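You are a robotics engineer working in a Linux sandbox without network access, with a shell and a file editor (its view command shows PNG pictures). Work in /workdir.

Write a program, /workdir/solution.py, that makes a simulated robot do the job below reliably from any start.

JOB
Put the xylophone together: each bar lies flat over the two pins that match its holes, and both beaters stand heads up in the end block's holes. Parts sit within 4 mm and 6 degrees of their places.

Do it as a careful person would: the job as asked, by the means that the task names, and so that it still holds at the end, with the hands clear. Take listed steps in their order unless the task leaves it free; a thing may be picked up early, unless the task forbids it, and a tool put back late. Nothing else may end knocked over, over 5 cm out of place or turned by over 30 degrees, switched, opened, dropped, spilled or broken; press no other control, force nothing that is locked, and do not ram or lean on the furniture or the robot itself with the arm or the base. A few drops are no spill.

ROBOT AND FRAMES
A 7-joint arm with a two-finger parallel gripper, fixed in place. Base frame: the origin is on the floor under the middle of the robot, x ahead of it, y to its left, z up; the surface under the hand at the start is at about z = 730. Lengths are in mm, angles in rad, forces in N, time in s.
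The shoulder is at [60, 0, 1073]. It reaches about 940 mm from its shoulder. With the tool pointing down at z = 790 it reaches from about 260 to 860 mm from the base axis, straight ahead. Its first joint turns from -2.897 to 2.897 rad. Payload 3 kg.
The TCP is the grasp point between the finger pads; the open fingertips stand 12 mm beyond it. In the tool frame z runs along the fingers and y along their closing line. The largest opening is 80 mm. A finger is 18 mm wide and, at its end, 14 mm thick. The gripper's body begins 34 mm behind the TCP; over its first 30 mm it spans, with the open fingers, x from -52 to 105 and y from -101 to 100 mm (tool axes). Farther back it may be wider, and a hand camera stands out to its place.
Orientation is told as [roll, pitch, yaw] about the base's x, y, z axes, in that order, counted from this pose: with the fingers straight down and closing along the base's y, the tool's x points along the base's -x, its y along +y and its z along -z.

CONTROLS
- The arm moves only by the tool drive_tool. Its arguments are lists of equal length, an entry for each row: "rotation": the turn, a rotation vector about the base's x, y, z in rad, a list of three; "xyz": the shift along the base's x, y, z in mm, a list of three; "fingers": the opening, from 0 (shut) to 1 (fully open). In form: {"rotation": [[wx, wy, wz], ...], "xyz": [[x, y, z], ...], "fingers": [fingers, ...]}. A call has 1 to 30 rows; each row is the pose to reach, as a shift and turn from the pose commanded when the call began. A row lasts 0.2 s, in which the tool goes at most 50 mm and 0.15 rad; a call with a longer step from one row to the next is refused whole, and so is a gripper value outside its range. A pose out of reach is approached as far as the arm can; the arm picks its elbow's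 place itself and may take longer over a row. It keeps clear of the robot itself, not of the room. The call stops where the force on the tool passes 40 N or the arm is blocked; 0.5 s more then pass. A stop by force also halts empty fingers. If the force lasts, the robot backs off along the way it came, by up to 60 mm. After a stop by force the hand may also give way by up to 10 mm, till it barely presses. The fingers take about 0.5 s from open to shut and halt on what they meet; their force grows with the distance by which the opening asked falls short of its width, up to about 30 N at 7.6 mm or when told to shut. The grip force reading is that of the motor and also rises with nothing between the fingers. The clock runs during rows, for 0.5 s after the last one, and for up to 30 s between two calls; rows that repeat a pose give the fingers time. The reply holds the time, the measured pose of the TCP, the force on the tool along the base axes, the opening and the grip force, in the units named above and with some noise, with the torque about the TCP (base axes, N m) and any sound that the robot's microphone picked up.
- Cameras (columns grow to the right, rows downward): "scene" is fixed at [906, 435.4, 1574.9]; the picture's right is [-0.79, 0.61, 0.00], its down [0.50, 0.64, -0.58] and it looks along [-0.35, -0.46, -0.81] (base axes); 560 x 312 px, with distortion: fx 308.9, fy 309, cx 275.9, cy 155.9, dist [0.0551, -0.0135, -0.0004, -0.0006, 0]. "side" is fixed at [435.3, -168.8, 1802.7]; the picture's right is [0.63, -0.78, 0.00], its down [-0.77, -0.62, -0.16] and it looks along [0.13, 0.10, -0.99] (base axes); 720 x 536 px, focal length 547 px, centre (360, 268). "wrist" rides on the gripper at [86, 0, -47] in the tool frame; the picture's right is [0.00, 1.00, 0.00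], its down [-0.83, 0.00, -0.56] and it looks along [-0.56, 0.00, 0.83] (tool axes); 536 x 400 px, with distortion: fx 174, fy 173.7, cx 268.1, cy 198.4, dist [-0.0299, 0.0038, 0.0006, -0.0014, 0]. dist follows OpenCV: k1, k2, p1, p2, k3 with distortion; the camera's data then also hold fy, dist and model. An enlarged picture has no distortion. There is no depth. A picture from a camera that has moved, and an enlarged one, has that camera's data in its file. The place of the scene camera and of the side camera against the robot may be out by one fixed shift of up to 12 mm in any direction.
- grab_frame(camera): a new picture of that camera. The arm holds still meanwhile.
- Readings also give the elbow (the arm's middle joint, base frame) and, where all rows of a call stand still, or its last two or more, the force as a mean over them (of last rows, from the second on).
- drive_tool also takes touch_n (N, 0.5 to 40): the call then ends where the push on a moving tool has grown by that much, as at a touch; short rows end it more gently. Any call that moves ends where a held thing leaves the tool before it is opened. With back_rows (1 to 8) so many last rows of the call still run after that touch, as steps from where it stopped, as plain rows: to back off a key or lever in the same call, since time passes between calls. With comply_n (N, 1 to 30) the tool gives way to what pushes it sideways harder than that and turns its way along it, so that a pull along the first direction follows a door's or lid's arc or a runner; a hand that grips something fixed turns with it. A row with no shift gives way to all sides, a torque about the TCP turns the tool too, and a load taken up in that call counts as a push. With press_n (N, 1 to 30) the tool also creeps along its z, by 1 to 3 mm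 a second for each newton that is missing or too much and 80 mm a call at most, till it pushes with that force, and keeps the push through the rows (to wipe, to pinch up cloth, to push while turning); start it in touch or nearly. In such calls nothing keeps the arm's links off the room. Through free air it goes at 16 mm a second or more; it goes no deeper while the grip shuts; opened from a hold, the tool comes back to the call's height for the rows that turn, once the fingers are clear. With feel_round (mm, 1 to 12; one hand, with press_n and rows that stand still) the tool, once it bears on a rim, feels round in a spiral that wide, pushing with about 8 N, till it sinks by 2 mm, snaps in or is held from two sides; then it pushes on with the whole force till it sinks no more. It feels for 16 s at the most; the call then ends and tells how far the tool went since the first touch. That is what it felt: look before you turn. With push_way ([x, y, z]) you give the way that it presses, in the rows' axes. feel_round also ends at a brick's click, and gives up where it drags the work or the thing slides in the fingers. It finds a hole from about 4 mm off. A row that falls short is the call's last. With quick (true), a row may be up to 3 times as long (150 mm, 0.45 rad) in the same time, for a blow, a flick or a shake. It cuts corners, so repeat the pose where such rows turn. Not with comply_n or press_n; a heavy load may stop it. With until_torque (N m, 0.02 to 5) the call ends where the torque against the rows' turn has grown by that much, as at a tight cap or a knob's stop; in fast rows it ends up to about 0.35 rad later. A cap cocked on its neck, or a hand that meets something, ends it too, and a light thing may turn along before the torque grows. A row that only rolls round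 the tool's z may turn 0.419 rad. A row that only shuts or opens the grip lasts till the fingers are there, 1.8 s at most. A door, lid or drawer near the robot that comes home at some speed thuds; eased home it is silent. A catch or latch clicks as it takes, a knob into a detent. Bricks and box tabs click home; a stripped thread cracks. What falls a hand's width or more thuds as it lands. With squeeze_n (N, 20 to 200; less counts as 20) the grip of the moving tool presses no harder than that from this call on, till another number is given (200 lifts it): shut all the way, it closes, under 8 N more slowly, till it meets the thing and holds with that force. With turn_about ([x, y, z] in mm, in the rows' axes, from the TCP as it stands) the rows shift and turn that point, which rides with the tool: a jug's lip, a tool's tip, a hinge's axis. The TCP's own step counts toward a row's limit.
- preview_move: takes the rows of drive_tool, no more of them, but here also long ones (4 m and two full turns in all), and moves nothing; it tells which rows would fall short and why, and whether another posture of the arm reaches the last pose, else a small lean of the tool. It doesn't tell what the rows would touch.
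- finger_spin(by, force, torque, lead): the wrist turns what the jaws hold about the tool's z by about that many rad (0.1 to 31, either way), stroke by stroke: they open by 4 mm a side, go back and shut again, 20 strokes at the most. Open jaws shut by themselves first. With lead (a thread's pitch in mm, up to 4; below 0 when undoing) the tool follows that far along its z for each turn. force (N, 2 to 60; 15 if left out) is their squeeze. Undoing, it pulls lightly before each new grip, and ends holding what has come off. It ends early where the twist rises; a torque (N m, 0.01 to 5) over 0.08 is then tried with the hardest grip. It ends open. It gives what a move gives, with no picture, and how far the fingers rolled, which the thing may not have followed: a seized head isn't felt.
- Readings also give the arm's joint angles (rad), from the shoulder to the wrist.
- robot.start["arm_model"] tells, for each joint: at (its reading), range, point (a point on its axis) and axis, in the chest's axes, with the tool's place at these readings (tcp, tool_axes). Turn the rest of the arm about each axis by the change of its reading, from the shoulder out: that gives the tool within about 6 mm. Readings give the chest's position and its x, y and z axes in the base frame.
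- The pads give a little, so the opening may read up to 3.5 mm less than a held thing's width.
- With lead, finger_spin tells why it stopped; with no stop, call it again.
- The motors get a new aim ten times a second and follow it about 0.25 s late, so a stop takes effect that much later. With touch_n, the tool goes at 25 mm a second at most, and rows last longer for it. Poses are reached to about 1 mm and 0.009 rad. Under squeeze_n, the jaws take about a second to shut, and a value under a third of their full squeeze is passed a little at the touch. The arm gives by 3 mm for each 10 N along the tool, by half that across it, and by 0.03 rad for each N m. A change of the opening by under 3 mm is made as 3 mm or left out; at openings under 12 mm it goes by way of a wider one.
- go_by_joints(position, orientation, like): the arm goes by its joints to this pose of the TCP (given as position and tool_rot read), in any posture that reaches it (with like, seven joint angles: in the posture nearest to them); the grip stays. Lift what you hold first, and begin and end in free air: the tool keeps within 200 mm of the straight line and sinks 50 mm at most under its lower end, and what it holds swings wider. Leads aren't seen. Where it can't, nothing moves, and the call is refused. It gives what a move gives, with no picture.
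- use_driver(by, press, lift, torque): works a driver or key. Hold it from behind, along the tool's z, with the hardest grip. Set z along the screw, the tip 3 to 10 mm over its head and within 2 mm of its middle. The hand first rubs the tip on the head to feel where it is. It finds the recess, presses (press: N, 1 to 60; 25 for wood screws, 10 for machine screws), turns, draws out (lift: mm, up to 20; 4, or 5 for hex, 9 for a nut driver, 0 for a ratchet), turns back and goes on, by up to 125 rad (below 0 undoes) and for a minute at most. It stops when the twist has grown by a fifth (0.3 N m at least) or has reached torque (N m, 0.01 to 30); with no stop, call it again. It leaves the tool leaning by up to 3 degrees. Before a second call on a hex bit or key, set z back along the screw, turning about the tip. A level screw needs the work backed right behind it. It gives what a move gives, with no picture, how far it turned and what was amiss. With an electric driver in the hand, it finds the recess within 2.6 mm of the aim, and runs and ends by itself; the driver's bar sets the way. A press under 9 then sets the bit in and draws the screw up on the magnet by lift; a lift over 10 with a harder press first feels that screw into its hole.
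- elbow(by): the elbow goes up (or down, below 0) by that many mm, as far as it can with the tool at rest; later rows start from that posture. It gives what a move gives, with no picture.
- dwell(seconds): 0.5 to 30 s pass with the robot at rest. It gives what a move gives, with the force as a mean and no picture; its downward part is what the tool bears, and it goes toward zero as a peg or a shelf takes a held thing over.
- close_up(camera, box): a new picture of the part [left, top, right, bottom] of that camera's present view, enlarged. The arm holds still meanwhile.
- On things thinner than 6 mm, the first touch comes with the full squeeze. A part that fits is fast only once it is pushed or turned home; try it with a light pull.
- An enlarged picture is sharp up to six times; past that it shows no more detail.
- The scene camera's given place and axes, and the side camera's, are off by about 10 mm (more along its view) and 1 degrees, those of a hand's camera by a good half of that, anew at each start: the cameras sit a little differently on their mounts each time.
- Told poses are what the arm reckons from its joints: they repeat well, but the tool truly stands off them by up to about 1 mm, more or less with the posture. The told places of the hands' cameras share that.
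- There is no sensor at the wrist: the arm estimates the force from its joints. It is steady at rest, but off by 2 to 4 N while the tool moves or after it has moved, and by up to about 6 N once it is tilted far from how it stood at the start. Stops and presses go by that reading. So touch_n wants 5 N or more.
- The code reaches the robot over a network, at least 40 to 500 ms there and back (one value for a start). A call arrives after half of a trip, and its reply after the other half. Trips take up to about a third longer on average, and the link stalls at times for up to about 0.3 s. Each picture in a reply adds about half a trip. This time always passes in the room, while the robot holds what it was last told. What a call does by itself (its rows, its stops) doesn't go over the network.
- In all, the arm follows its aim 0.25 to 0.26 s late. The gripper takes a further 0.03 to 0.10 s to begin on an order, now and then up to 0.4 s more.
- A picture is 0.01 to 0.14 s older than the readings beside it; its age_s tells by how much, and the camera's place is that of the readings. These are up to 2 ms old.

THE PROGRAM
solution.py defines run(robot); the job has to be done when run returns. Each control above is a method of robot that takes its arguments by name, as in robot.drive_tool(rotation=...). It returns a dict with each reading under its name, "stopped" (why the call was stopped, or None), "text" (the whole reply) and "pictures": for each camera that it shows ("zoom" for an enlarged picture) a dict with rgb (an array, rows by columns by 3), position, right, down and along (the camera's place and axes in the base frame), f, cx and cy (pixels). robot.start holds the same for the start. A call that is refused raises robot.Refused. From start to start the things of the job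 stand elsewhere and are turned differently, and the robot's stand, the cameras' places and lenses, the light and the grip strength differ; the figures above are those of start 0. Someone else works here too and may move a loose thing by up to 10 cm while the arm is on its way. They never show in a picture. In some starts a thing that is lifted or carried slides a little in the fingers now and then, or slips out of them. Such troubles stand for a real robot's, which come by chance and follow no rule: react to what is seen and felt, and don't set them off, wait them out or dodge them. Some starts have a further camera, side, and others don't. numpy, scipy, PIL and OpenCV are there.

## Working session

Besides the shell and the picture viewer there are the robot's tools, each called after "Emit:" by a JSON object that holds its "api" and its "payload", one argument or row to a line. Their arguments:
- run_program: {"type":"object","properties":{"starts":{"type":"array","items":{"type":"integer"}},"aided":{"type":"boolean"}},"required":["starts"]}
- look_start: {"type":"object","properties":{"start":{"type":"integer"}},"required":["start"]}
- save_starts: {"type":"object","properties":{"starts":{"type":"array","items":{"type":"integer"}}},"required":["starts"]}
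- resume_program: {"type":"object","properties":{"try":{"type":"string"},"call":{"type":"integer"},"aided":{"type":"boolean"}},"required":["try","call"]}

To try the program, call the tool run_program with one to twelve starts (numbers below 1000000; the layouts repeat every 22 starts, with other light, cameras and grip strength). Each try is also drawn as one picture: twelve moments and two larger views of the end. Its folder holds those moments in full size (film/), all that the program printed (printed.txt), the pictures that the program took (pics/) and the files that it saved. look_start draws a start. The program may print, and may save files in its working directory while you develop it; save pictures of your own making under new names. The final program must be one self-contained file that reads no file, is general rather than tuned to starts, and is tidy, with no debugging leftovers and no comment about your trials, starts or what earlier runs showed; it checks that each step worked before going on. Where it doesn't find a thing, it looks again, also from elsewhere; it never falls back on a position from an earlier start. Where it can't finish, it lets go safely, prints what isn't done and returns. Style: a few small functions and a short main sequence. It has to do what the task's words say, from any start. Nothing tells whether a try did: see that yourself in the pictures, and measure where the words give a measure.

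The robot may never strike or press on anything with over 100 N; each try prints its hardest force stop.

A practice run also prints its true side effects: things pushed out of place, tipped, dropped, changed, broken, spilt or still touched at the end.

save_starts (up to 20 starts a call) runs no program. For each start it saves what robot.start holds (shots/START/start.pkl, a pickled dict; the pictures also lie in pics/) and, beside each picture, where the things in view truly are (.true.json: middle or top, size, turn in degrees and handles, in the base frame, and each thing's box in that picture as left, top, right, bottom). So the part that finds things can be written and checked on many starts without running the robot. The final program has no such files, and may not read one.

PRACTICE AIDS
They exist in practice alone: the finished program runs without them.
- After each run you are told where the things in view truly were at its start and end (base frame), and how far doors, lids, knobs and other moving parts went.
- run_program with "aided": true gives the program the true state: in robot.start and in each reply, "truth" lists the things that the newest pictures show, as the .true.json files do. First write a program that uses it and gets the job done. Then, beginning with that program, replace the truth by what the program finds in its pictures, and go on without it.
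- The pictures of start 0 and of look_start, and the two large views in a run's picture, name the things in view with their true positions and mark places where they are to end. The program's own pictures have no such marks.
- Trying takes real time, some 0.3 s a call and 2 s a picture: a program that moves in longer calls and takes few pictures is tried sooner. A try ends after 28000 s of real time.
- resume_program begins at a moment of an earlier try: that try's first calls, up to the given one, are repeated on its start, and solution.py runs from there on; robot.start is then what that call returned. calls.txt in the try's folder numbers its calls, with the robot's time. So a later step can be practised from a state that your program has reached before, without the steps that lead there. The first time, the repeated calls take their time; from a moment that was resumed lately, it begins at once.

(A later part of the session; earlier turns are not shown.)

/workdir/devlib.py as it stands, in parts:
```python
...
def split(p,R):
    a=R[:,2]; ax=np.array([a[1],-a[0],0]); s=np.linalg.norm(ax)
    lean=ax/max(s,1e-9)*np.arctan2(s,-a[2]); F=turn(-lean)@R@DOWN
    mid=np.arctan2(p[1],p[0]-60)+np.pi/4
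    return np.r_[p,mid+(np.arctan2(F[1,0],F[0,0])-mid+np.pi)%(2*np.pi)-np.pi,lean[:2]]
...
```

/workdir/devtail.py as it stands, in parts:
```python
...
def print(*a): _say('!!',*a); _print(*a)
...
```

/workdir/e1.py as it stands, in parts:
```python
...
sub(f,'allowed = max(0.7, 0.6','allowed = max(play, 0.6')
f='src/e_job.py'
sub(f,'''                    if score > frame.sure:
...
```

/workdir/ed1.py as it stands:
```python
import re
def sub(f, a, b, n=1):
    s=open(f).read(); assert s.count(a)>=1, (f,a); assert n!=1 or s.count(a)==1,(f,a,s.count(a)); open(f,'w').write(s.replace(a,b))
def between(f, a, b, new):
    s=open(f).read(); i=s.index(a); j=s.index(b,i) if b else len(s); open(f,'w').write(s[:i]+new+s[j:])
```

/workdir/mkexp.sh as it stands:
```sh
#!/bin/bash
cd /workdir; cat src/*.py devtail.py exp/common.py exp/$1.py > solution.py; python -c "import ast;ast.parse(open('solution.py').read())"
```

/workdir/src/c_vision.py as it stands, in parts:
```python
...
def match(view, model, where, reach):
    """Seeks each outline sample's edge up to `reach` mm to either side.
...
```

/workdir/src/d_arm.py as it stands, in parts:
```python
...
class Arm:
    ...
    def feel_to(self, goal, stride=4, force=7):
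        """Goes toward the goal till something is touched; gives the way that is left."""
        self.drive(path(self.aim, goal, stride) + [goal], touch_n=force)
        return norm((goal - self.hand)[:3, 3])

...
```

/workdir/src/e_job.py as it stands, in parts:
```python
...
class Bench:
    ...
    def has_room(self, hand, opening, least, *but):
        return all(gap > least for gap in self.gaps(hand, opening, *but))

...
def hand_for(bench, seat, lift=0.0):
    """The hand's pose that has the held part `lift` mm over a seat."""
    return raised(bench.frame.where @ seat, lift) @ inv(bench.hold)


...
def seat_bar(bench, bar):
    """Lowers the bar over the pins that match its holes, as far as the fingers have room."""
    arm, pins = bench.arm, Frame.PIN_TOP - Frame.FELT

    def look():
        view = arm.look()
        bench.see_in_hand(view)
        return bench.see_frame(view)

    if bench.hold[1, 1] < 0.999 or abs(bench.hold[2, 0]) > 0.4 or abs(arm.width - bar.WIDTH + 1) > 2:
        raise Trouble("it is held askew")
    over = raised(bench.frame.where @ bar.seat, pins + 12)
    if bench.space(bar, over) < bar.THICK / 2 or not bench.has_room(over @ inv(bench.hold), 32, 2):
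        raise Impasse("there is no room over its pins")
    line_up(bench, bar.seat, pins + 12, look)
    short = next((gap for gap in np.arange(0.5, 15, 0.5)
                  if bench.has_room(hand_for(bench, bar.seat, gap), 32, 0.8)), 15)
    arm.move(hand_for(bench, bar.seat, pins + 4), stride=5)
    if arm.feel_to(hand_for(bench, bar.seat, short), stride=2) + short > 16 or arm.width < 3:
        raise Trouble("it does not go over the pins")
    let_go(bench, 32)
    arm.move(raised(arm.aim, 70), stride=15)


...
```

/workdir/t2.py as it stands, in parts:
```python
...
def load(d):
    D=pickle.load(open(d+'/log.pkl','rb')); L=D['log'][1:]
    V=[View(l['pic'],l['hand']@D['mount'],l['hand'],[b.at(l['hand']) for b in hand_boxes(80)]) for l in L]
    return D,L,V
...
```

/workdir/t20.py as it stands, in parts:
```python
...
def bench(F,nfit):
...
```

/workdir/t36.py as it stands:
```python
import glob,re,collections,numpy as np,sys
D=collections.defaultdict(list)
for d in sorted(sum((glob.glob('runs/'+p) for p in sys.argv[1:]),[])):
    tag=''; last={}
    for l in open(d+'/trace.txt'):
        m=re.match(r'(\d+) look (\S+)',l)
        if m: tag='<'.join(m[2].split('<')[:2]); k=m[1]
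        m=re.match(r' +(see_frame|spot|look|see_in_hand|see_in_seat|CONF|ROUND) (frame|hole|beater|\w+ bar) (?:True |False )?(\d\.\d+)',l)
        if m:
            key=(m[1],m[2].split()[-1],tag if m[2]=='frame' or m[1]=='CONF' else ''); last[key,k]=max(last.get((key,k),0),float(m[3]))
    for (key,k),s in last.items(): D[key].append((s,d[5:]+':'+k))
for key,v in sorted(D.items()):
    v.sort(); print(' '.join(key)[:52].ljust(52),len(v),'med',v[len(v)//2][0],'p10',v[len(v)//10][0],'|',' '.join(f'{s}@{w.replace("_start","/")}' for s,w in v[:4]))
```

Emit:
{"api": "run_program", "payload": {
  "starts": [6000,6001,6002,6003,6004,6005,6006,6007]
}}

```text
start 6000: the program ran to its end; ended at 542 s after 236 calls; force stops 0; side effects: none; picture: runs/038_start6000/film.png
truly, at the start (base frame, mm): red xylophone bar middle [597.0, 215.0, 755.0], turned -90.0 degrees; orange xylophone bar middle [662.0, -375.0, 755.0], turned -90.0 degrees; yellow xylophone bar middle [727.0, 215.0, 755.0], turned -90.0 degrees; green xylophone bar middle [532.0, -375.0, 755.0], turned -90.0 degrees; teal xylophone bar middle [727.0, -375.0, 755.0], turned -90.0 degrees; blue xylophone bar middle [532.0, 215.0, 755.0], turned -90.0 degrees; purple xylophone bar middle [597.0, -375.0, 755.0], turned -90.0 degrees; pink xylophone bar middle [662.0, 215.0, 755.0], turned -90.0 degrees; xylophone beater middle [793.0, 205.0, 762.0], turned 0.0 degrees; xylophone beater middle [793.0, -365.0, 762.0], turned 180.0 degrees; xylophone frame middle [677.0, -80.0, 774.0], turned -90.0 degrees; plywood board middle [657.0, -80.0, 746.0], turned -90.0 degrees
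truly, at the end (base frame, mm): red xylophone bar middle [677.0, 57.0, 788.0], turned 180.0 degrees; orange xylophone bar middle [677.0, 20.0, 788.0], turned 0.0 degrees; yellow xylophone bar middle [677.0, -17.0, 788.0], turned 180.0 degrees; green xylophone bar middle [677.0, -53.0, 788.0], turned 0.0 degrees; teal xylophone bar middle [676.0, -90.0, 788.0], turned 0.0 degrees; blue xylophone bar middle [677.0, -128.0, 788.0], turned -180.0 degrees; purple xylophone bar middle [676.0, -165.0, 788.0], turned 0.0 degrees; pink xylophone bar middle [676.0, -201.0, 788.0], turned 180.0 degrees; xylophone beater middle [705.0, -237.0, 830.0], turned -111.0 degrees; xylophone beater middle [651.0, -235.0, 830.0], turned 29.0 degrees; xylophone frame middle [677.0, -80.0, 774.0], turned -90.0 degrees; plywood board middle [657.0, -80.0, 746.0], turned -90.0 degrees; red t-shirt middle [969.0, -367.0, 761.0], its own corners (two of the hem, then the upper outer ends) [[946.0, -396.0, 731.0], [954.0, -332.0, 731.0], [945.0, -280.0, 731.0], [1007.0, -406.0, 731.0]], the middle of its top edge [981.0, -345.0, 788.0], 20% lying open
truly, parts that move: top right linen drawer slides from 0 (shut) to 304 (open) mm: 0 at the start, 0 to 0 on the way, 0 at the end
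the xylophone is together

start 6001: the program ran to its end; ended at 432 s after 229 calls; force stops 0; side effects: none; picture: runs/038_start6001/film.png
truly, at the start (base frame, mm): red xylophone bar middle [597.0, 265.0, 755.0], turned -90.0 degrees; orange xylophone bar middle [662.0, -325.0, 755.0], turned -90.0 degrees; yellow xylophone bar middle [727.0, 265.0, 755.0], turned -90.0 degrees; green xylophone bar middle [532.0, -325.0, 755.0], turned -90.0 degrees; teal xylophone bar middle [727.0, -325.0, 755.0], turned -90.0 degrees; blue xylophone bar middle [532.0, 265.0, 755.0], turned -90.0 degrees; purple xylophone bar middle [597.0, -325.0, 755.0], turned -90.0 degrees; pink xylophone bar middle [662.0, 265.0, 755.0], turned -90.0 degrees; xylophone beater middle [793.0, 255.0, 762.0], turned 0.0 degrees; xylophone beater middle [793.0, -315.0, 762.0], turned 180.0 degrees; xylophone frame middle [677.0, -30.0, 774.0], turned -90.0 degrees; plywood board middle [657.0, -30.0, 746.0], turned -90.0 degrees
truly, at the end (base frame, mm): red xylophone bar middle [677.0, 107.0, 788.0], turned 180.0 degrees; orange xylophone bar middle [677.0, 70.0, 788.0], turned 0.0 degrees; yellow xylophone bar middle [677.0, 33.0, 788.0], turned 180.0 degrees; green xylophone bar middle [677.0, -3.0, 788.0], turned 0.0 degrees; teal xylophone bar middle [676.0, -41.0, 788.0], turned 0.0 degrees; blue xylophone bar middle [676.0, -77.0, 788.0], turned -180.0 degrees; purple xylophone bar middle [677.0, -115.0, 788.0], turned 0.0 degrees; pink xylophone bar middle [677.0, -152.0, 788.0], turned -180.0 degrees; xylophone beater middle [703.0, -184.0, 830.0], turned -113.0 degrees; xylophone beater middle [651.0, -188.0, 830.0], turned 35.0 degrees; xylophone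 frame middle [677.0, -30.0, 774.0], turned -90.0 degrees; plywood board middle [657.0, -30.0, 746.0], turned -90.0 degrees
truly, parts that move: top right linen drawer slides from 0 (shut) to 304 (open) mm: 0 at the start, 0 to 0 on the way, 0 at the end
the xylophone is together

start 6002: the program ran to its end; ended at 570 s after 240 calls; force stops 1, the hardest at 40 N; side effects: none; picture: runs/038_start6002/film.png
truly, at the start (base frame, mm): red xylophone bar middle [597.0, 315.0, 755.0], turned -90.0 degrees; orange xylophone bar middle [662.0, -275.0, 755.0], turned -90.0 degrees; yellow xylophone bar middle [727.0, 315.0, 755.0], turned -90.0 degrees; green xylophone bar middle [532.0, -275.0, 755.0], turned -90.0 degrees; teal xylophone bar middle [727.0, -275.0, 755.0], turned -90.0 degrees; blue xylophone bar middle [532.0, 315.0, 755.0], turned -90.0 degrees; purple xylophone bar middle [597.0, -275.0, 755.0], turned -90.0 degrees; pink xylophone bar middle [662.0, 315.0, 755.0], turned -90.0 degrees; xylophone beater middle [793.0, 305.0, 762.0], turned 0.0 degrees; xylophone beater middle [793.0, -265.0, 762.0], turned 180.0 degrees
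truly, at the end (base frame, mm): red xylophone bar middle [678.0, 158.0, 788.0], turned 180.0 degrees; orange xylophone bar middle [677.0, 120.0, 788.0], turned 0.0 degrees; yellow xylophone bar middle [678.0, 83.0, 788.0], turned 180.0 degrees; green xylophone bar middle [677.0, 46.0, 788.0], turned 0.0 degrees; teal xylophone bar middle [678.0, 9.0, 788.0], turned 0.0 degrees; blue xylophone bar middle [676.0, -28.0, 788.0], turned -180.0 degrees; purple xylophone bar middle [677.0, -64.0, 788.0], turned 0.0 degrees; pink xylophone bar middle [677.0, -101.0, 788.0], turned -180.0 degrees; xylophone beater middle [650.0, -139.0, 830.0], turned -106.0 degrees; xylophone beater middle [706.0, -137.0, 830.0], turned 42.0 degrees; xylophone frame middle [677.0, 20.0, 774.0], turned -90.0 degrees; plywood board middle [657.0, 20.0, 746.0], turned -90.0 degrees; red t-shirt middle [969.0, -267.0, 761.0], its own corners (two of the hem, then the upper outer ends) [[946.0, -296.0, 731.0], [954.0, -232.0, 731.0], [945.0, -180.0, 731.0], [1007.0, -306.0, 731.0]], the middle of its top edge [981.0, -245.0, 788.0], 20% lying open
truly, parts that move: top right linen drawer slides from 0 (shut) to 304 (open) mm: 0 at the start, 0 to 0 on the way, 0 at the end
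the xylophone is together

start 6003: the program ran to its end; ended at 491 s after 216 calls; force stops 0; side effects: none; picture: runs/038_start6003/film.png
truly, at the start (base frame, mm): red xylophone bar middle [547.0, 315.0, 755.0], turned -90.0 degrees; orange xylophone bar middle [612.0, -275.0, 755.0], turned -90.0 degrees; yellow xylophone bar middle [677.0, 315.0, 755.0], turned -90.0 degrees; green xylophone bar middle [482.0, -275.0, 755.0], turned -90.0 degrees; teal xylophone bar middle [677.0, -275.0, 755.0], turned -90.0 degrees; blue xylophone bar middle [482.0, 315.0, 755.0], turned -90.0 degrees; purple xylophone bar middle [547.0, -275.0, 755.0], turned -90.0 degrees; pink xylophone bar middle [612.0, 315.0, 755.0], turned -90.0 degrees; xylophone beater middle [743.0, 305.0, 762.0], turned 0.0 degrees; xylophone beater middle [743.0, -265.0, 762.0], turned 180.0 degrees; xylophone frame middle [627.0, 20.0, 774.0], turned -90.0 degrees; plywood board middle [607.0, 20.0, 746.0], turned -90.0 degrees
truly, at the end (base frame, mm): red xylophone bar middle [627.0, 157.0, 788.0], turned 180.0 degrees; orange xylophone bar middle [627.0, 120.0, 788.0], turned 0.0 degrees; yellow xylophone bar middle [627.0, 85.0, 788.0], turned -180.0 degrees; green xylophone bar middle [628.0, 47.0, 788.0], turned 0.0 degrees; teal xylophone bar middle [627.0, 11.0, 788.0], turned 0.0 degrees; blue xylophone bar middle [627.0, -27.0, 788.0], turned -180.0 degrees; purple xylophone bar middle [628.0, -64.0, 788.0], turned -1.0 degrees; pink xylophone bar middle [627.0, -102.0, 788.0], turned -180.0 degrees; xylophone beater middle [597.0, -136.0, 830.0], turned -121.0 degrees; xylophone beater middle [655.0, -140.0, 830.0], turned 43.0 degrees; xylophone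 frame middle [627.0, 20.0, 774.0], turned -90.0 degrees; plywood board middle [607.0, 20.0, 746.0], turned -90.0 degrees; red t-shirt middle [919.0, -267.0, 761.0], its own corners (two of the hem, then the upper outer ends) [[896.0, -296.0, 731.0], [904.0, -232.0, 731.0], [895.0, -180.0, 731.0], [957.0, -306.0, 731.0]], the middle of its top edge [931.0, -245.0, 788.0], 20% lying open; folded blue t-shirt middle [904.0, -520.0, 761.0], turned -88.0 degrees; folded yellow t-shirt middle [908.0, -523.0, 740.0], turned -89.0 degrees
truly, parts that move: top right linen drawer slides from 0 (shut) to 304 (open) mm: 0 at the start, 0 to 0 on the way, 0 at the end
the xylophone is together

start 6004: the program ran to its end; ended at 459 s after 233 calls; force stops 0; side effects: none; picture: runs/038_start6004/film.png
truly, at the start (base frame, mm): red xylophone bar middle [597.0, 265.0, 755.0], turned -90.0 degrees; orange xylophone bar middle [662.0, -325.0, 755.0], turned -90.0 degrees; yellow xylophone bar middle [727.0, 265.0, 755.0], turned -90.0 degrees; green xylophone bar middle [532.0, -325.0, 755.0], turned -90.0 degrees; teal xylophone bar middle [727.0, -325.0, 755.0], turned -90.0 degrees; blue xylophone bar middle [532.0, 265.0, 755.0], turned -90.0 degrees; purple xylophone bar middle [597.0, -325.0, 755.0], turned -90.0 degrees; pink xylophone bar middle [662.0, 265.0, 755.0], turned -90.0 degrees; xylophone beater middle [793.0, 255.0, 762.0], turned 0.0 degrees; xylophone beater middle [793.0, -315.0, 762.0], turned 180.0 degrees; xylophone frame middle [677.0, -30.0, 774.0], turned -90.0 degrees; plywood board middle [657.0, -30.0, 746.0], turned -90.0 degrees
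truly, at the end (base frame, mm): red xylophone bar middle [677.0, 107.0, 788.0], turned 180.0 degrees; orange xylophone bar middle [678.0, 70.0, 788.0], turned 0.0 degrees; yellow xylophone bar middle [678.0, 33.0, 788.0], turned 180.0 degrees; green xylophone bar middle [676.0, -3.0, 788.0], turned 0.0 degrees; teal xylophone bar middle [677.0, -39.0, 788.0], turned 0.0 degrees; blue xylophone bar middle [676.0, -77.0, 788.0], turned -180.0 degrees; purple xylophone bar middle [677.0, -114.0, 788.0], turned 0.0 degrees; pink xylophone bar middle [677.0, -152.0, 788.0], turned -180.0 degrees; xylophone beater middle [707.0, -185.0, 830.0], turned -112.0 degrees; xylophone beater middle [649.0, -188.0, 830.0], turned 32.0 degrees; xylophone frame middle [677.0, -30.0, 774.0], turned -90.0 degrees; plywood board middle [657.0, -30.0, 746.0], turned -90.0 degrees; red t-shirt middle [969.0, -317.0, 761.0], its own corners (two of the hem, then the upper outer ends) [[946.0, -346.0, 731.0], [954.0, -282.0, 731.0], [945.0, -230.0, 731.0], [1007.0, -356.0, 731.0]], the middle of its top edge [981.0, -295.0, 788.0], 20% lying open; folded blue t-shirt middle [944.0, -550.0, 761.0], turned -96.0 degrees; folded yellow t-shirt middle [945.0, -560.0, 740.0], turned -97.0 degrees
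truly, parts that move: top right linen drawer slides from 0 (shut) to 304 (open) mm: 0 at the start, 0 to 0 on the way, 0 at the end
the xylophone is together

start 6005: the program ran to its end; ended at 394 s after 211 calls; force stops 0; side effects: none; picture: runs/038_start6005/film.png
truly, at the start (base frame, mm): red xylophone bar middle [547.0, 115.0, 755.0], turned -90.0 degrees; orange xylophone bar middle [612.0, -475.0, 755.0], turned -90.0 degrees; yellow xylophone bar middle [677.0, 115.0, 755.0], turned -90.0 degrees; green xylophone bar middle [482.0, -475.0, 755.0], turned -90.0 degrees; teal xylophone bar middle [677.0, -475.0, 755.0], turned -90.0 degrees; blue xylophone bar middle [482.0, 115.0, 755.0], turned -90.0 degrees; purple xylophone bar middle [547.0, -475.0, 755.0], turned -90.0 degrees; pink xylophone bar middle [612.0, 115.0, 755.0], turned -90.0 degrees; xylophone beater middle [743.0, 105.0, 762.0], turned 0.0 degrees; xylophone beater middle [743.0, -465.0, 762.0], turned 180.0 degrees; xylophone frame middle [627.0, -180.0, 774.0], turned -90.0 degrees; plywood board middle [607.0, -180.0, 746.0], turned -90.0 degrees
truly, at the end (base frame, mm): red xylophone bar middle [627.0, -42.0, 788.0], turned -180.0 degrees; orange xylophone bar middle [627.0, -80.0, 788.0], turned 0.0 degrees; yellow xylophone bar middle [627.0, -117.0, 788.0], turned 180.0 degrees; green xylophone bar middle [627.0, -152.0, 788.0], turned 0.0 degrees; teal xylophone bar middle [627.0, -190.0, 788.0], turned 0.0 degrees; blue xylophone bar middle [627.0, -227.0, 788.0], turned -180.0 degrees; purple xylophone bar middle [627.0, -264.0, 788.0], turned 0.0 degrees; pink xylophone bar middle [627.0, -301.0, 788.0], turned 180.0 degrees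; xylophone beater middle [656.0, -338.0, 830.0], turned -113.0 degrees; xylophone beater middle [597.0, -336.0, 830.0], turned 22.0 degrees; xylophone frame middle [627.0, -180.0, 774.0], turned -90.0 degrees; plywood board middle [607.0, -180.0, 746.0], turned -90.0 degrees; red t-shirt middle [919.0, -467.0, 761.0], its own corners (two of the hem, then the upper outer ends) [[896.0, -496.0, 731.0], [904.0, -432.0, 731.0], [895.0, -380.0, 731.0], [957.0, -506.0, 731.0]], the middle of its top edge [931.0, -445.0, 788.0], 20% lying open
truly, parts that move: top right linen drawer slides from 0 (shut) to 304 (open) mm: 0 at the start, 0 to 0 on the way, 0 at the end
the xylophone is together

start 6006: the program ran to its end; ended at 527 s after 219 calls; force stops 0; side effects: none; picture: runs/038_start6006/film.png
truly, at the start (base frame, mm): red xylophone bar middle [597.0, 215.0, 755.0], turned -90.0 degrees; orange xylophone bar middle [662.0, -375.0, 755.0], turned -90.0 degrees; yellow xylophone bar middle [727.0, 215.0, 755.0], turned -90.0 degrees; green xylophone bar middle [532.0, -375.0, 755.0], turned -90.0 degrees; teal xylophone bar middle [727.0, -375.0, 755.0], turned -90.0 degrees; blue xylophone bar middle [532.0, 215.0, 755.0], turned -90.0 degrees; purple xylophone bar middle [597.0, -375.0, 755.0], turned -90.0 degrees; pink xylophone bar middle [662.0, 215.0, 755.0], turned -90.0 degrees; xylophone beater middle [793.0, 205.0, 762.0], turned 0.0 degrees; xylophone beater middle [793.0, -365.0, 762.0], turned 180.0 degrees; xylophone frame middle [677.0, -80.0, 774.0], turned -90.0 degrees; plywood board middle [657.0, -80.0, 746.0], turned -90.0 degrees
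truly, at the end (base frame, mm): red xylophone bar middle [678.0, 58.0, 788.0], turned -180.0 degrees; orange xylophone bar middle [677.0, 20.0, 788.0], turned 0.0 degrees; yellow xylophone bar middle [677.0, -16.0, 788.0], turned -180.0 degrees; green xylophone bar middle [677.0, -53.0, 788.0], turned 0.0 degrees; teal xylophone bar middle [677.0, -89.0, 788.0], turned 0.0 degrees; blue xylophone bar middle [677.0, -128.0, 788.0], turned -180.0 degrees; purple xylophone bar middle [677.0, -165.0, 788.0], turned 0.0 degrees; pink xylophone bar middle [676.0, -201.0, 788.0], turned -179.0 degrees; xylophone beater middle [703.0, -237.0, 830.0], turned -112.0 degrees; xylophone beater middle [652.0, -237.0, 830.0], turned 28.0 degrees; xylophone frame middle [677.0, -80.0, 774.0], turned -90.0 degrees; plywood board middle [657.0, -80.0, 746.0], turned -90.0 degrees; red t-shirt middle [969.0, -367.0, 761.0], its own corners (two of the hem, then the upper outer ends) [[946.0, -396.0, 731.0], [954.0, -332.0, 731.0], [945.0, -280.0, 731.0], [1007.0, -406.0, 731.0]], the middle of its top edge [981.0, -345.0, 788.0], 20% lying open
truly, parts that move: top right linen drawer slides from 0 (shut) to 304 (open) mm: 0 at the start, 0 to 0 on the way, 0 at the end
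the xylophone is together

start 6007: the program ran to its end; ended at 592 s after 238 calls; force stops 0; side effects: none; picture: runs/038_start6007/film.png
truly, at the start (base frame, mm): red xylophone bar middle [547.0, 265.0, 755.0], turned -90.0 degrees; orange xylophone bar middle [612.0, -325.0, 755.0], turned -90.0 degrees; yellow xylophone bar middle [677.0, 265.0, 755.0], turned -90.0 degrees; green xylophone bar middle [482.0, -325.0, 755.0], turned -90.0 degrees; teal xylophone bar middle [677.0, -325.0, 755.0], turned -90.0 degrees; blue xylophone bar middle [482.0, 265.0, 755.0], turned -90.0 degrees; purple xylophone bar middle [547.0, -325.0, 755.0], turned -90.0 degrees; pink xylophone bar middle [612.0, 265.0, 755.0], turned -90.0 degrees; xylophone beater middle [743.0, 255.0, 762.0], turned 0.0 degrees; xylophone beater middle [743.0, -315.0, 762.0], turned 180.0 degrees
truly, at the end (base frame, mm): red xylophone bar middle [627.0, 106.0, 788.0], turned 180.0 degrees; orange xylophone bar middle [627.0, 70.0, 788.0], turned 0.0 degrees; yellow xylophone bar middle [628.0, 33.0, 788.0], turned -180.0 degrees; green xylophone bar middle [627.0, -3.0, 788.0], turned 0.0 degrees; teal xylophone bar middle [627.0, -39.0, 788.0], turned 0.0 degrees; blue xylophone bar middle [627.0, -77.0, 788.0], turned 180.0 degrees; purple xylophone bar middle [627.0, -116.0, 788.0], turned 0.0 degrees; pink xylophone bar middle [626.0, -151.0, 788.0], turned -180.0 degrees; xylophone beater middle [655.0, -187.0, 830.0], turned -112.0 degrees; xylophone beater middle [598.0, -188.0, 830.0], turned 41.0 degrees; xylophone frame middle [627.0, -30.0, 774.0], turned -90.0 degrees; plywood board middle [607.0, -30.0, 746.0], turned -90.0 degrees; red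 t-shirt middle [919.0, -317.0, 761.0], its own corners (two of the hem, then the upper outer ends) [[896.0, -346.0, 731.0], [904.0, -283.0, 731.0], [895.0, -230.0, 731.0], [957.0, -356.0, 731.0]], the middle of its top edge [931.0, -296.0, 788.0], 20% lying open; folded blue t-shirt middle [907.0, -535.0, 761.0], turned -91.0 degrees; folded yellow t-shirt middle [909.0, -540.0, 740.0], turned -92.0 degrees
truly, parts that move: top right linen drawer slides from 0 (shut) to 304 (open) mm: 0 at the start, 0 to 0 on the way, 0 at the end
the xylophone is together
```

```bash
cd /workdir && grep -n '!!' runs/038*/trace.txt; grep -n -i -B8 -A8 'force' runs/038_start6002/trace.txt | cut -c1-260 | head -60; grep -n -i 'force' runs/038_start6002/calls.txt | head; python t36.py '038*'
```

```text
runs/038_start6000/trace.txt:342:!! the xylophone is together
runs/038_start6001/trace.txt:344:!! the xylophone is together
runs/038_start6002/trace.txt:349:!! the xylophone is together
runs/038_start6003/trace.txt:320:!! the xylophone is together
runs/038_start6004/trace.txt:349:!! the xylophone is together
runs/038_start6005/trace.txt:316:!! the xylophone is together
runs/038_start6006/trace.txt:322:!! the xylophone is together
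runs/038_start6007/trace.txt:346:!! the xylophone is together
191-    HOLD -0.2 0.0 9.0 180.0 -0.0 0.0
192-132 drive_tool move<pick_up<fit_part 6 t 372.4 [531.4, 314.9, 814.9] [0.4, 0.6, 1.2] w 24.1 q [0.7, 0.5, -0.1, 2.2, 0.1, 0.5, -1.0]  
193-133 drive_tool move<travel<line_up 17 t 376.5 [676.9, -27.0, 831.9] [0.0, 0.2, -0.7] w 24.1 q [0.4, 0.6, -0.4, 1.9, 0.4, 0.7, -0.3]  
194-134 look line_up<seat_bar<fit_part 161
195-    see_in_hand blue bar 0.99 [677.4 -27.0 823.1 0.1 0.4 -0.2] moved [0.2 -0.0 0.2 0.0 0.2 -0.0] hand -0.4 -0.0 8.8 180.0 -0.2 0.0
196-    see_frame frame 0.96 [676.9 20.0 740.5 0.1 0.0 0.0] moved [-0.0 0.4 0.0 0.1 0.0 0.0] 
197-135 drive_tool move<seat_bar<fit_part 3 t 378.2 [676.3, -27.2, 823.7] [0.4, -0.3, 0.2] w 24.1 q [0.4, 0.6, -0.4, 1.9, 0.4, 0.7, -0.3]  
198-136 drive_tool feel_to<seat_bar<fit_part 10 t 380.9 [676.4, -27.8, 807.0] [0.3, -0.7, 1.6] w 24.1 q [0.4, 0.7, -0.4, 1.9, 0.4, 0.6, -0.3]  
199:137 drive_tool grip<let_go<seat_bar 3 t 382.0 [676.2, -27.7, 807.1] [-0.3, -0.6, 0.7] w 32.0 q [0.4, 0.7, -0.4, 1.9, 0.4, 0.6, -0.3] stopped in row 2: the force on the tool passed its limit at 40 N (the readings are from af 
200-138 drive_tool move<seat_bar<fit_part 6 t 383.9 [676.3, -27.6, 877.3] [-1.1, 0.4, -0.5] w 32.0 q [0.4, 0.5, -0.5, 2.0, 0.3, 0.8, -0.3]  
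201-139 look see_in_seat<check<fit_part 438
202-    see_in_seat blue bar 0.92 [676.3 -27.3 787.8 0.2 -0.0 0.5] moved [-0.7 0.0 0.7 0.0 -0.0 0.5] 
203-140 drive_tool move<travel<hover_over 17 t 388.5 [662.4, -274.5, 828.5] [-0.4, 0.3, 1.6] w 43.2 q [0.2, 0.8, -0.7, 1.7, 0.7, 0.8, 0.7]  
204-141 look confirm<hover_over<pick_up 263
205-    CONF orange bar True 0.96 661.9 -275.4 754.7 90.1 0.0 0.0
206-142 drive_tool move<pick_up<fit_part 3 t 390.8 [662.3, -275.5, 787.5] [-1.2, 0.3, 0.9] w 43.2 q [0.2, 0.9, -0.7, 1.7, 0.7, 0.8, 0.7]  
207-    GRASP 0.0 -0.0 9.4 0.0 0.0 0.0 lean [0.0, 0.0, -1.0] open 43
--
258-178 drive_tool move<travel<line_up 4 t 461.3 [711.4, -147.3, 882.3] [0.0, -4.2, -4.9] w 6.6 q [-0.6, 0.8, 0.0, 1.7, 1.6, 1.5, 0.6]  
259-179 look line_up<stand_beater<fit_part 805
260-180 look line_up<stand_beater<fit_part 161
261-    see_in_hand beater 1.00 [711.7 -146.8 867.8 -35.6 89.9 -0.1] moved [0.0 -0.0 -0.1 -0.0 0.0 0.0] hand -14.5 0.0 0.6 -0.1 0.2 0.0
262-    look hole 1.00 [677.0 19.9 740.5 0.2 0.0 0.0] moved [0.1 -0.3 0.0 0.0 0.0 0.0] 
263-181 drive_tool move<stand_beater<fit_part 4 t 463.4 [704.9, -137.6, 882.2] [-0.4, -3.9, -4.0] w 6.6 q [-0.6, 0.8, 0.0, 1.8, 1.6, 1.5, 0.6]  
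264-182 drive_tool move<sink_beater<stand_beater 3 t 464.7 [705.1, -137.4, 876.8] [-0.3, -2.9, -3.5] w 6.6 q [-0.6, 0.8, 0.0, 1.8, 1.6, 1.5, 0.6]  
265-183 drive_tool feel_to<sink_beater<stand_beater 20 t 469.4 [705.1, -137.6, 853.2] [-0.4, -4.4, -2.9] w 6.6 q [-0.6, 0.9, 0.0, 1.7, 1.6, 1.5, 0.5]  
266:184 drive_tool feel_to<sink_beater<stand_beater 12 t 472.4 [705.7, -137.9, 844.9] [-0.7, -4.6, -2.0] w 6.6 q [-0.6, 0.9, 0.0, 1.7, 1.6, 1.5, 0.5] stopped in row 11: the force on the tool changed by as much as was asked; the commanded po 
267-185 drive_tool grip<let_go<sink_beater 3 t 473.9 [705.7, -137.9, 844.9] [-0.5, -4.6, -2.6] w 21.8 q [-0.6, 0.9, 0.0, 1.7, 1.6, 1.5, 0.5]  
268-186 drive_tool back_off<sink_beater<stand_beater 5 t 475.5 [676.8, -178.3, 844.4] [-0.7, -3.5, -4.0] w 21.8 q [-0.6, 0.9, 0.0, 1.7, 1.6, 1.6, 0.5]  
269-187 dwell wait<sink_beater<stand_beater 0 t 479.2 [676.9, -178.2, 844.3] [-0.8, -3.4, -4.0] w 21.8 q [-0.6, 0.9, 0.0, 1.7, 1.6, 1.6, 0.5]  
270-188 look see_in_seat<check<fit_part 332
271-    see_in_seat beater 0.97 [707.3 -136.3 830.3 -112.0 87.5 -0.6] moved [0.1 0.1 2.2 -0.2 -2.0 -0.0] 
272-189 drive_tool move<travel<hover_over 20 t 484.6 [779.0, 267.4, 961.8] [-1.1, 0.0, 0.6] w 16.8 q [0.5, 0.7, -0.2, 1.4, 0.3, 0.9, 1.8]  
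273-190 drive_tool move<travel<hover_over 7 t 486.7 [792.9, 319.0, 827.9] [-0.3, -0.1, -0.3] w 16.8 q [0.5, 1.1, -0.2, 1.0, 0.2, 1.0, 1.9]  
274-191 look confirm<hover_over<pick_up 287
--
289-201 drive_tool move<travel<line_up 4 t 506.6 [654.5, -147.9, 881.7] [-0.2, -4.5, -4.6] w 6.6 q [-0.5, 0.7, -0.1, 1.9, 1.6, 1.6, 0.5]  
290-202 look line_up<stand_beater<fit_part 807
291-203 look line_up<stand_beater<fit_part 161
292-    see_in_hand beater 0.98 [654.9 -147.4 867.7 134.5 89.8 0.2] moved [0.0 0.0 -0.1 -0.0 0.0 0.0] hand -14.0 0.0 0.7 -0.1 0.0 0.0
293-    look hole 0.94 [676.2 20.0 740.5 0.2 0.0 0.0] moved [-0.4 -0.7 0.0 0.0 0.0 0.0] 
294-204 drive_tool move<stand_beater<fit_part 4 t 508.7 [648.6, -137.2, 881.9] [-1.0, -3.7, -3.9] w 6.6 q [-0.5, 0.7, -0.1, 2.0, 1.6, 1.6, 0.5]  
295-205 drive_tool move<sink_beater<stand_beater 3 t 510.0 [648.3, -137.5, 876.4] [-0.9, -3.3, -4.0] w 6.6 q [-0.5, 0.7, -0.1, 1.9, 1.6, 1.6, 0.5]  
296-206 drive_tool feel_to<sink_beater<stand_beater 20 t 514.6 [648.6, -137.6, 852.9] [-0.7, -4.0, -2.5] w 6.6 q [-0.5, 0.8, -0.1, 1.9, 1.6, 1.6, 0.5]  
297:207 drive_tool feel_to<sink_beater<stand_beater 12 t 517.7 [649.0, -137.9, 844.3] [-0.3, -4.0, -3.2] w 6.6 q [-0.5, 0.8, -0.1, 1.9, 1.6, 1.6, 0.4] stopped in row 12: the force on the tool changed by as much as was asked; the commanded po 
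298-208 drive_tool grip<let_go<sink_beater 3 t 519.3 [648.9, -137.9, 844.3] [-0.2, -4.0, -3.7] w 21.8 q [-0.5, 0.8, -0.1, 1.9, 1.6, 1.6, 0.4]  
299-209 drive_tool back_off<sink_beater<stand_beater 5 t 521.0 [619.9, -178.2, 844.6] [0.8, -4.0, -4.5] w 21.8 q [-0.6, 0.8, -0.1, 1.9, 1.6, 1.7, 0.4]  
300-210 dwell wait<sink_beater<stand_beater 0 t 524.7 [620.1, -179.3, 844.8] [0.6, -4.1, -4.5] w 21.8 q [-0.6, 0.8, -0.1, 1.9, 1.6, 1.7, 0.4]  
301-211 look see_in_seat<check<fit_part 336
302-    see_in_seat beater 0.99 [650.0 -133.1 830.6 89.4 87.8 1.3] moved [0.0 0.1 0.9 -0.2 -0.8 -0.0] 
303-212 drive_tool move<travel<straighten 4 t 527.2 [618.6, -180.7, 844.1] [0.4, -2.6, -3.7] w 21.8 q [-0.6, 0.8, -0.1, 1.9, 1.6, 1.7, 0.4]  
304-213 look see_in_seat<straighten<check 336
305-    see_in_seat beater 0.94 [649.7 -133.4 830.2 85.5 87.4 1.3] moved [0.0 0.2 0.4 -0.2 -0.4 -0.0] 
306-    GRASP -15.0 -0.0 3.0 0.0 0.0 -0.0 lean [0.57, 0.82, 0.0] open 22
307-214 drive_tool feel_to<take_hold<take_hold 14 t 531.1 [646.6, -139.2, 844.8] [-1.2, -5.0, -4.6] w 21.8 q [-0.5, 0.8, -0.1, 1.9, 1.6, 1.6, 0.4]  
308-215 drive_tool grip<take_hold<take_hold 3 t 532.6 [646.7, -139.3, 844.9] [-1.1, -5.3, -4.6] w 6.6 q [-0.5, 0.8, -0.1, 1.9, 1.6, 1.6, 0.4]  
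309-    HOLD -15.1 0.0 3.0 0.0 -0.0 0.0
310-216 drive_tool move<straighten<check 3 t 533.9 [646.3, -139.0, 848.0] [-1.2, -4.5, -5.2] w 6.6 q [-0.5, 0.8, -0.1, 1.9, 1.6, 1.6, 0.4]  
311-217 look straighten<check<fit_part 161
312-    see_in_hand beater 0.76 [649.5 -134.4 833.5 57.9 87.0 0.1] moved [0.6 -0.0 2.6 -0.2 3.0 0.0] hand -14.5 -0.0 5.6 -0.2 3.0 0.0
CONF bar confirm<                                    75 med 0.95 p10 0.49 | 0.36@038/6002:28 0.47@038/6000:26 0.47@038/6002:26 0.47@038/6003:26
CONF bar confirm<hover_over                          64 med 0.98 p10 0.95 | 0.93@038/6006:116 0.94@038/6000:81 0.94@038/6007:138 0.95@038/6001:79
CONF beater confirm<                                 22 med 0.48 p10 0.4 | 0.29@038/6006:37 0.39@038/6007:30 0.4@038/6007:38 0.41@038/6006:36
CONF beater confirm<hover_over                       16 med 0.92 p10 0.85 | 0.85@038/6004:167 0.85@038/6006:179 0.85@038/6007:188 0.88@038/6002:167
ROUND bar                                            2 med 0.94 p10 0.43 | 0.43@038/6000:48 0.94@038/6000:65
ROUND beater                                         6 med 0.85 p10 0.82 | 0.82@038/6007:57 0.84@038/6002:60 0.85@038/6000:55 0.85@038/6006:48
look hole                                            33 med 1.0 p10 1.0 | 0.94@038/6002:203 0.97@038/6000:206 1.0@038/6000:181 1.0@038/6000:184
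see_frame frame check<fit_part                       5 med 0.76 p10 0.68 | 0.68@038/6005:199 0.73@038/6005:210 0.76@038/6005:206 0.88@038/6006:208
see_frame frame find_frame_again<inspect             10 med 0.85 p10 0.78 | 0.74@038/6005:192 0.78@038/6007:225 0.8@038/6004:220 0.81@038/6004:191
see_frame frame line_up<seat_bar                     64 med 0.91 p10 0.85 | 0.81@038/6004:84 0.82@038/6001:72 0.83@038/6004:110 0.84@038/6001:85
see_in_hand bar                                      64 med 0.98 p10 0.95 | 0.92@038/6007:144 0.93@038/6000:100 0.94@038/6000:74 0.95@038/6001:137
see_in_hand beater                                   38 med 0.96 p10 0.76 | 0.74@038/6001:208 0.74@038/6003:170 0.76@038/6002:217 0.76@038/6004:210
see_in_seat bar                                      147 med 0.94 p10 0.83 | 0.53@038/6007:226 0.62@038/6001:195 0.62@038/6002:230 0.62@038/6005:195
see_in_seat beater                                   54 med 0.96 p10 0.79 | 0@038/6005:208 0.25@038/6005:204 0.56@038/6005:211 0.58@038/6005:207
spot frame calibrate<get_bearings                    64 med 0.87 p10 0.75 | 0.6@038/6004:14 0.65@038/6001:8 0.67@038/6004:8 0.72@038/6004:5
spot frame find_frame<get_bearings                   8 med 0.91 p10 0.8 | 0.8@038/6004:3 0.84@038/6007:3 0.91@038/6001:3 0.91@038/6002:3
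```

```bash
cd /workdir && python - <<'E'
import glob,re,numpy as np,pickle
fz=[];rel=[]
for d in sorted(glob.glob('runs/03[0-8]_*')):
    try: L=open(d+'/trace.txt').read().split('\n')
    except: continue
    z=[float(l.split()[3]) for l in L if l.strip().startswith('FRAME')]
    if z: fz.append(z[-1])
    for i,l in enumerate(L):
        m=re.match(r'\d+ drive_tool grip<let_go<seat_bar \d+ t \S+ \[(.*?)\] \[(.*?)\]',l)
        if m:
            p=eval(m[1]); f=eval(m[2])
            if p[2]>803: rel.append((p[2],f[2],d[5:],z[-1]))
print(np.round(np.sort(fz),1))
rel.sort()
for r in rel[:14]: print(r)
print(len(rel),np.percentile([r[0] for r in rel],[0,10,50,90,100]))
s,log=pickle.load(open('runs/038_start6002/log.pkl','rb'))
print(log[136][2]['text'])
E
```

```text
[740.  740.  740.2 740.2 740.5 740.7 740.8 740.8 740.8 740.9 740.9 740.9
 740.9 740.9 741.  741.  741.1 741.1 741.1 741.2 741.2 741.2 741.2 741.2
 741.2 741.2 741.3 741.3 741.3 741.3 741.3 741.3 741.3 741.4 741.5 741.5
 741.5 741.5 741.5 741.6 741.6 741.7 741.8 741.9 742.6]
(806.2, -0.9, '038_start6000', 740.0)
(806.2, 1.2, '036_start5010', 740.2)
(806.3, 0.6, '038_start6000', 740.0)
(806.3, 1.4, '038_start6000', 740.0)
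(806.3, 1.7, '036_start5010', 740.2)
(806.3, 1.8, '036_start5010', 740.2)
(806.4, 2.6, '036_start5010', 740.2)
(806.5, 2.4, '038_start6000', 740.0)
(806.8, 3.7, '032_start50', 740.2)
(806.8, 4.6, '032_start50', 740.2)
(806.9, -0.6, '036_start5005', 740.8)
(806.9, -0.5, '036_start5004', 741.2)
(806.9, -0.3, '036_start5003', 740.9)
(807.0, -1.8, '036_start5005', 740.8)
163 [806.2 807.  807.5 808.  808.9]
time: 382.0
position: [676.2, -27.7, 807.1]
tool_rot: [0.002, 0.005, 0.002]
contact_force: [-0.3, -0.6, 0.7]
mean force: [-0.82, -0.36, 4.43]
moment: [-0.04, 0.16, -0.06]
gripper_width: 32.0
gripper_force: 0.1
joint angles: [0.375, 0.66, -0.428, 1.93, 0.436, 0.649, -0.33]
elbow: [308.0, 61.2, 1277.2]
joints allow a turn about the tool's z of: [2.793, -4.189]
chest position: [-0.2, -0.1, 1073.0]
chest axes: [[1.0, 0.0, 0.0], [0.0, 1.0, 0.0], [0.0, 0.0, 1.0]]
stops so far: 1, the hardest at 40 N
stopped in row 2: the force on the tool passed its limit at 40 N (the readings are from after the stop); the commanded pose is now the measured one
```

```bash
cd /workdir && python - <<'E'
from ed1 import *
f='src/e_job.py'
sub(f,"if bench.has_room(hand_for(bench, bar.seat, gap), 32, 0.8)), 15)","if bench.has_room(hand_for(bench, bar.seat, gap), 32, 2.5)), 15)")
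sub(f,"""    if arm.feel_to(hand_for(bench, bar.seat, short), stride=2) + short > 16 or arm.width < 3:
""","""    if arm.feel_to(hand_for(bench, bar.seat, short), stride=2) + short > pins - 6 or arm.width < 3:
""")
E
grep -n "see_in_seat" -A16 src/e_job.py | sed -n 1,24p; sed -i 's/SEED=11/SEED=23/' exp/drop.py; ./mkexp.sh drop; rm -rf bak/src_038; cp -r src bak/src_038
```

```text
273:    def see_in_seat(self, part):
274-        """How far from its seat the part is seen from where the hand is; infinite if it is not."""
275-        frame = self.frame
276-        screens = self.solids(part, frame) + [box.at(frame.where) for box in frame.ends]
277-        view = self.arm.look(corners(part)).behind(screens)
278-        starts = [part.where @ about(part.pivot, pose(axes=turn(lean))) for lean in part.leans]
279-        where, score = best(fit([view], part, start, part.seated, 4, part.pivot) for start in starts)
280-        otherwise = fit([view], part, where, part.loose, 6)
281-        if otherwise[1] > score + 0.1:
282-            where, score = otherwise
283-        return self.off_seat(part, where) if score > part.sure_seated else np.inf
284-
285-
286-# ---------------------------------------------------------------- picking up
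287-
288-def either_way(*values):
289-    return sorted({sign * value for value in values for sign in (-1, 1)})
--
572:        if not beater.LEANING < bench.see_in_seat(beater) < beater.slack:
573-            return
574-        take_hold(bench, beater, grasp)
575-        arm.move(raised(grasp, 3), stride=2)
576-        bench.see_in_hand(arm.look())
577-        sink_beater(bench, beater, 3)
```

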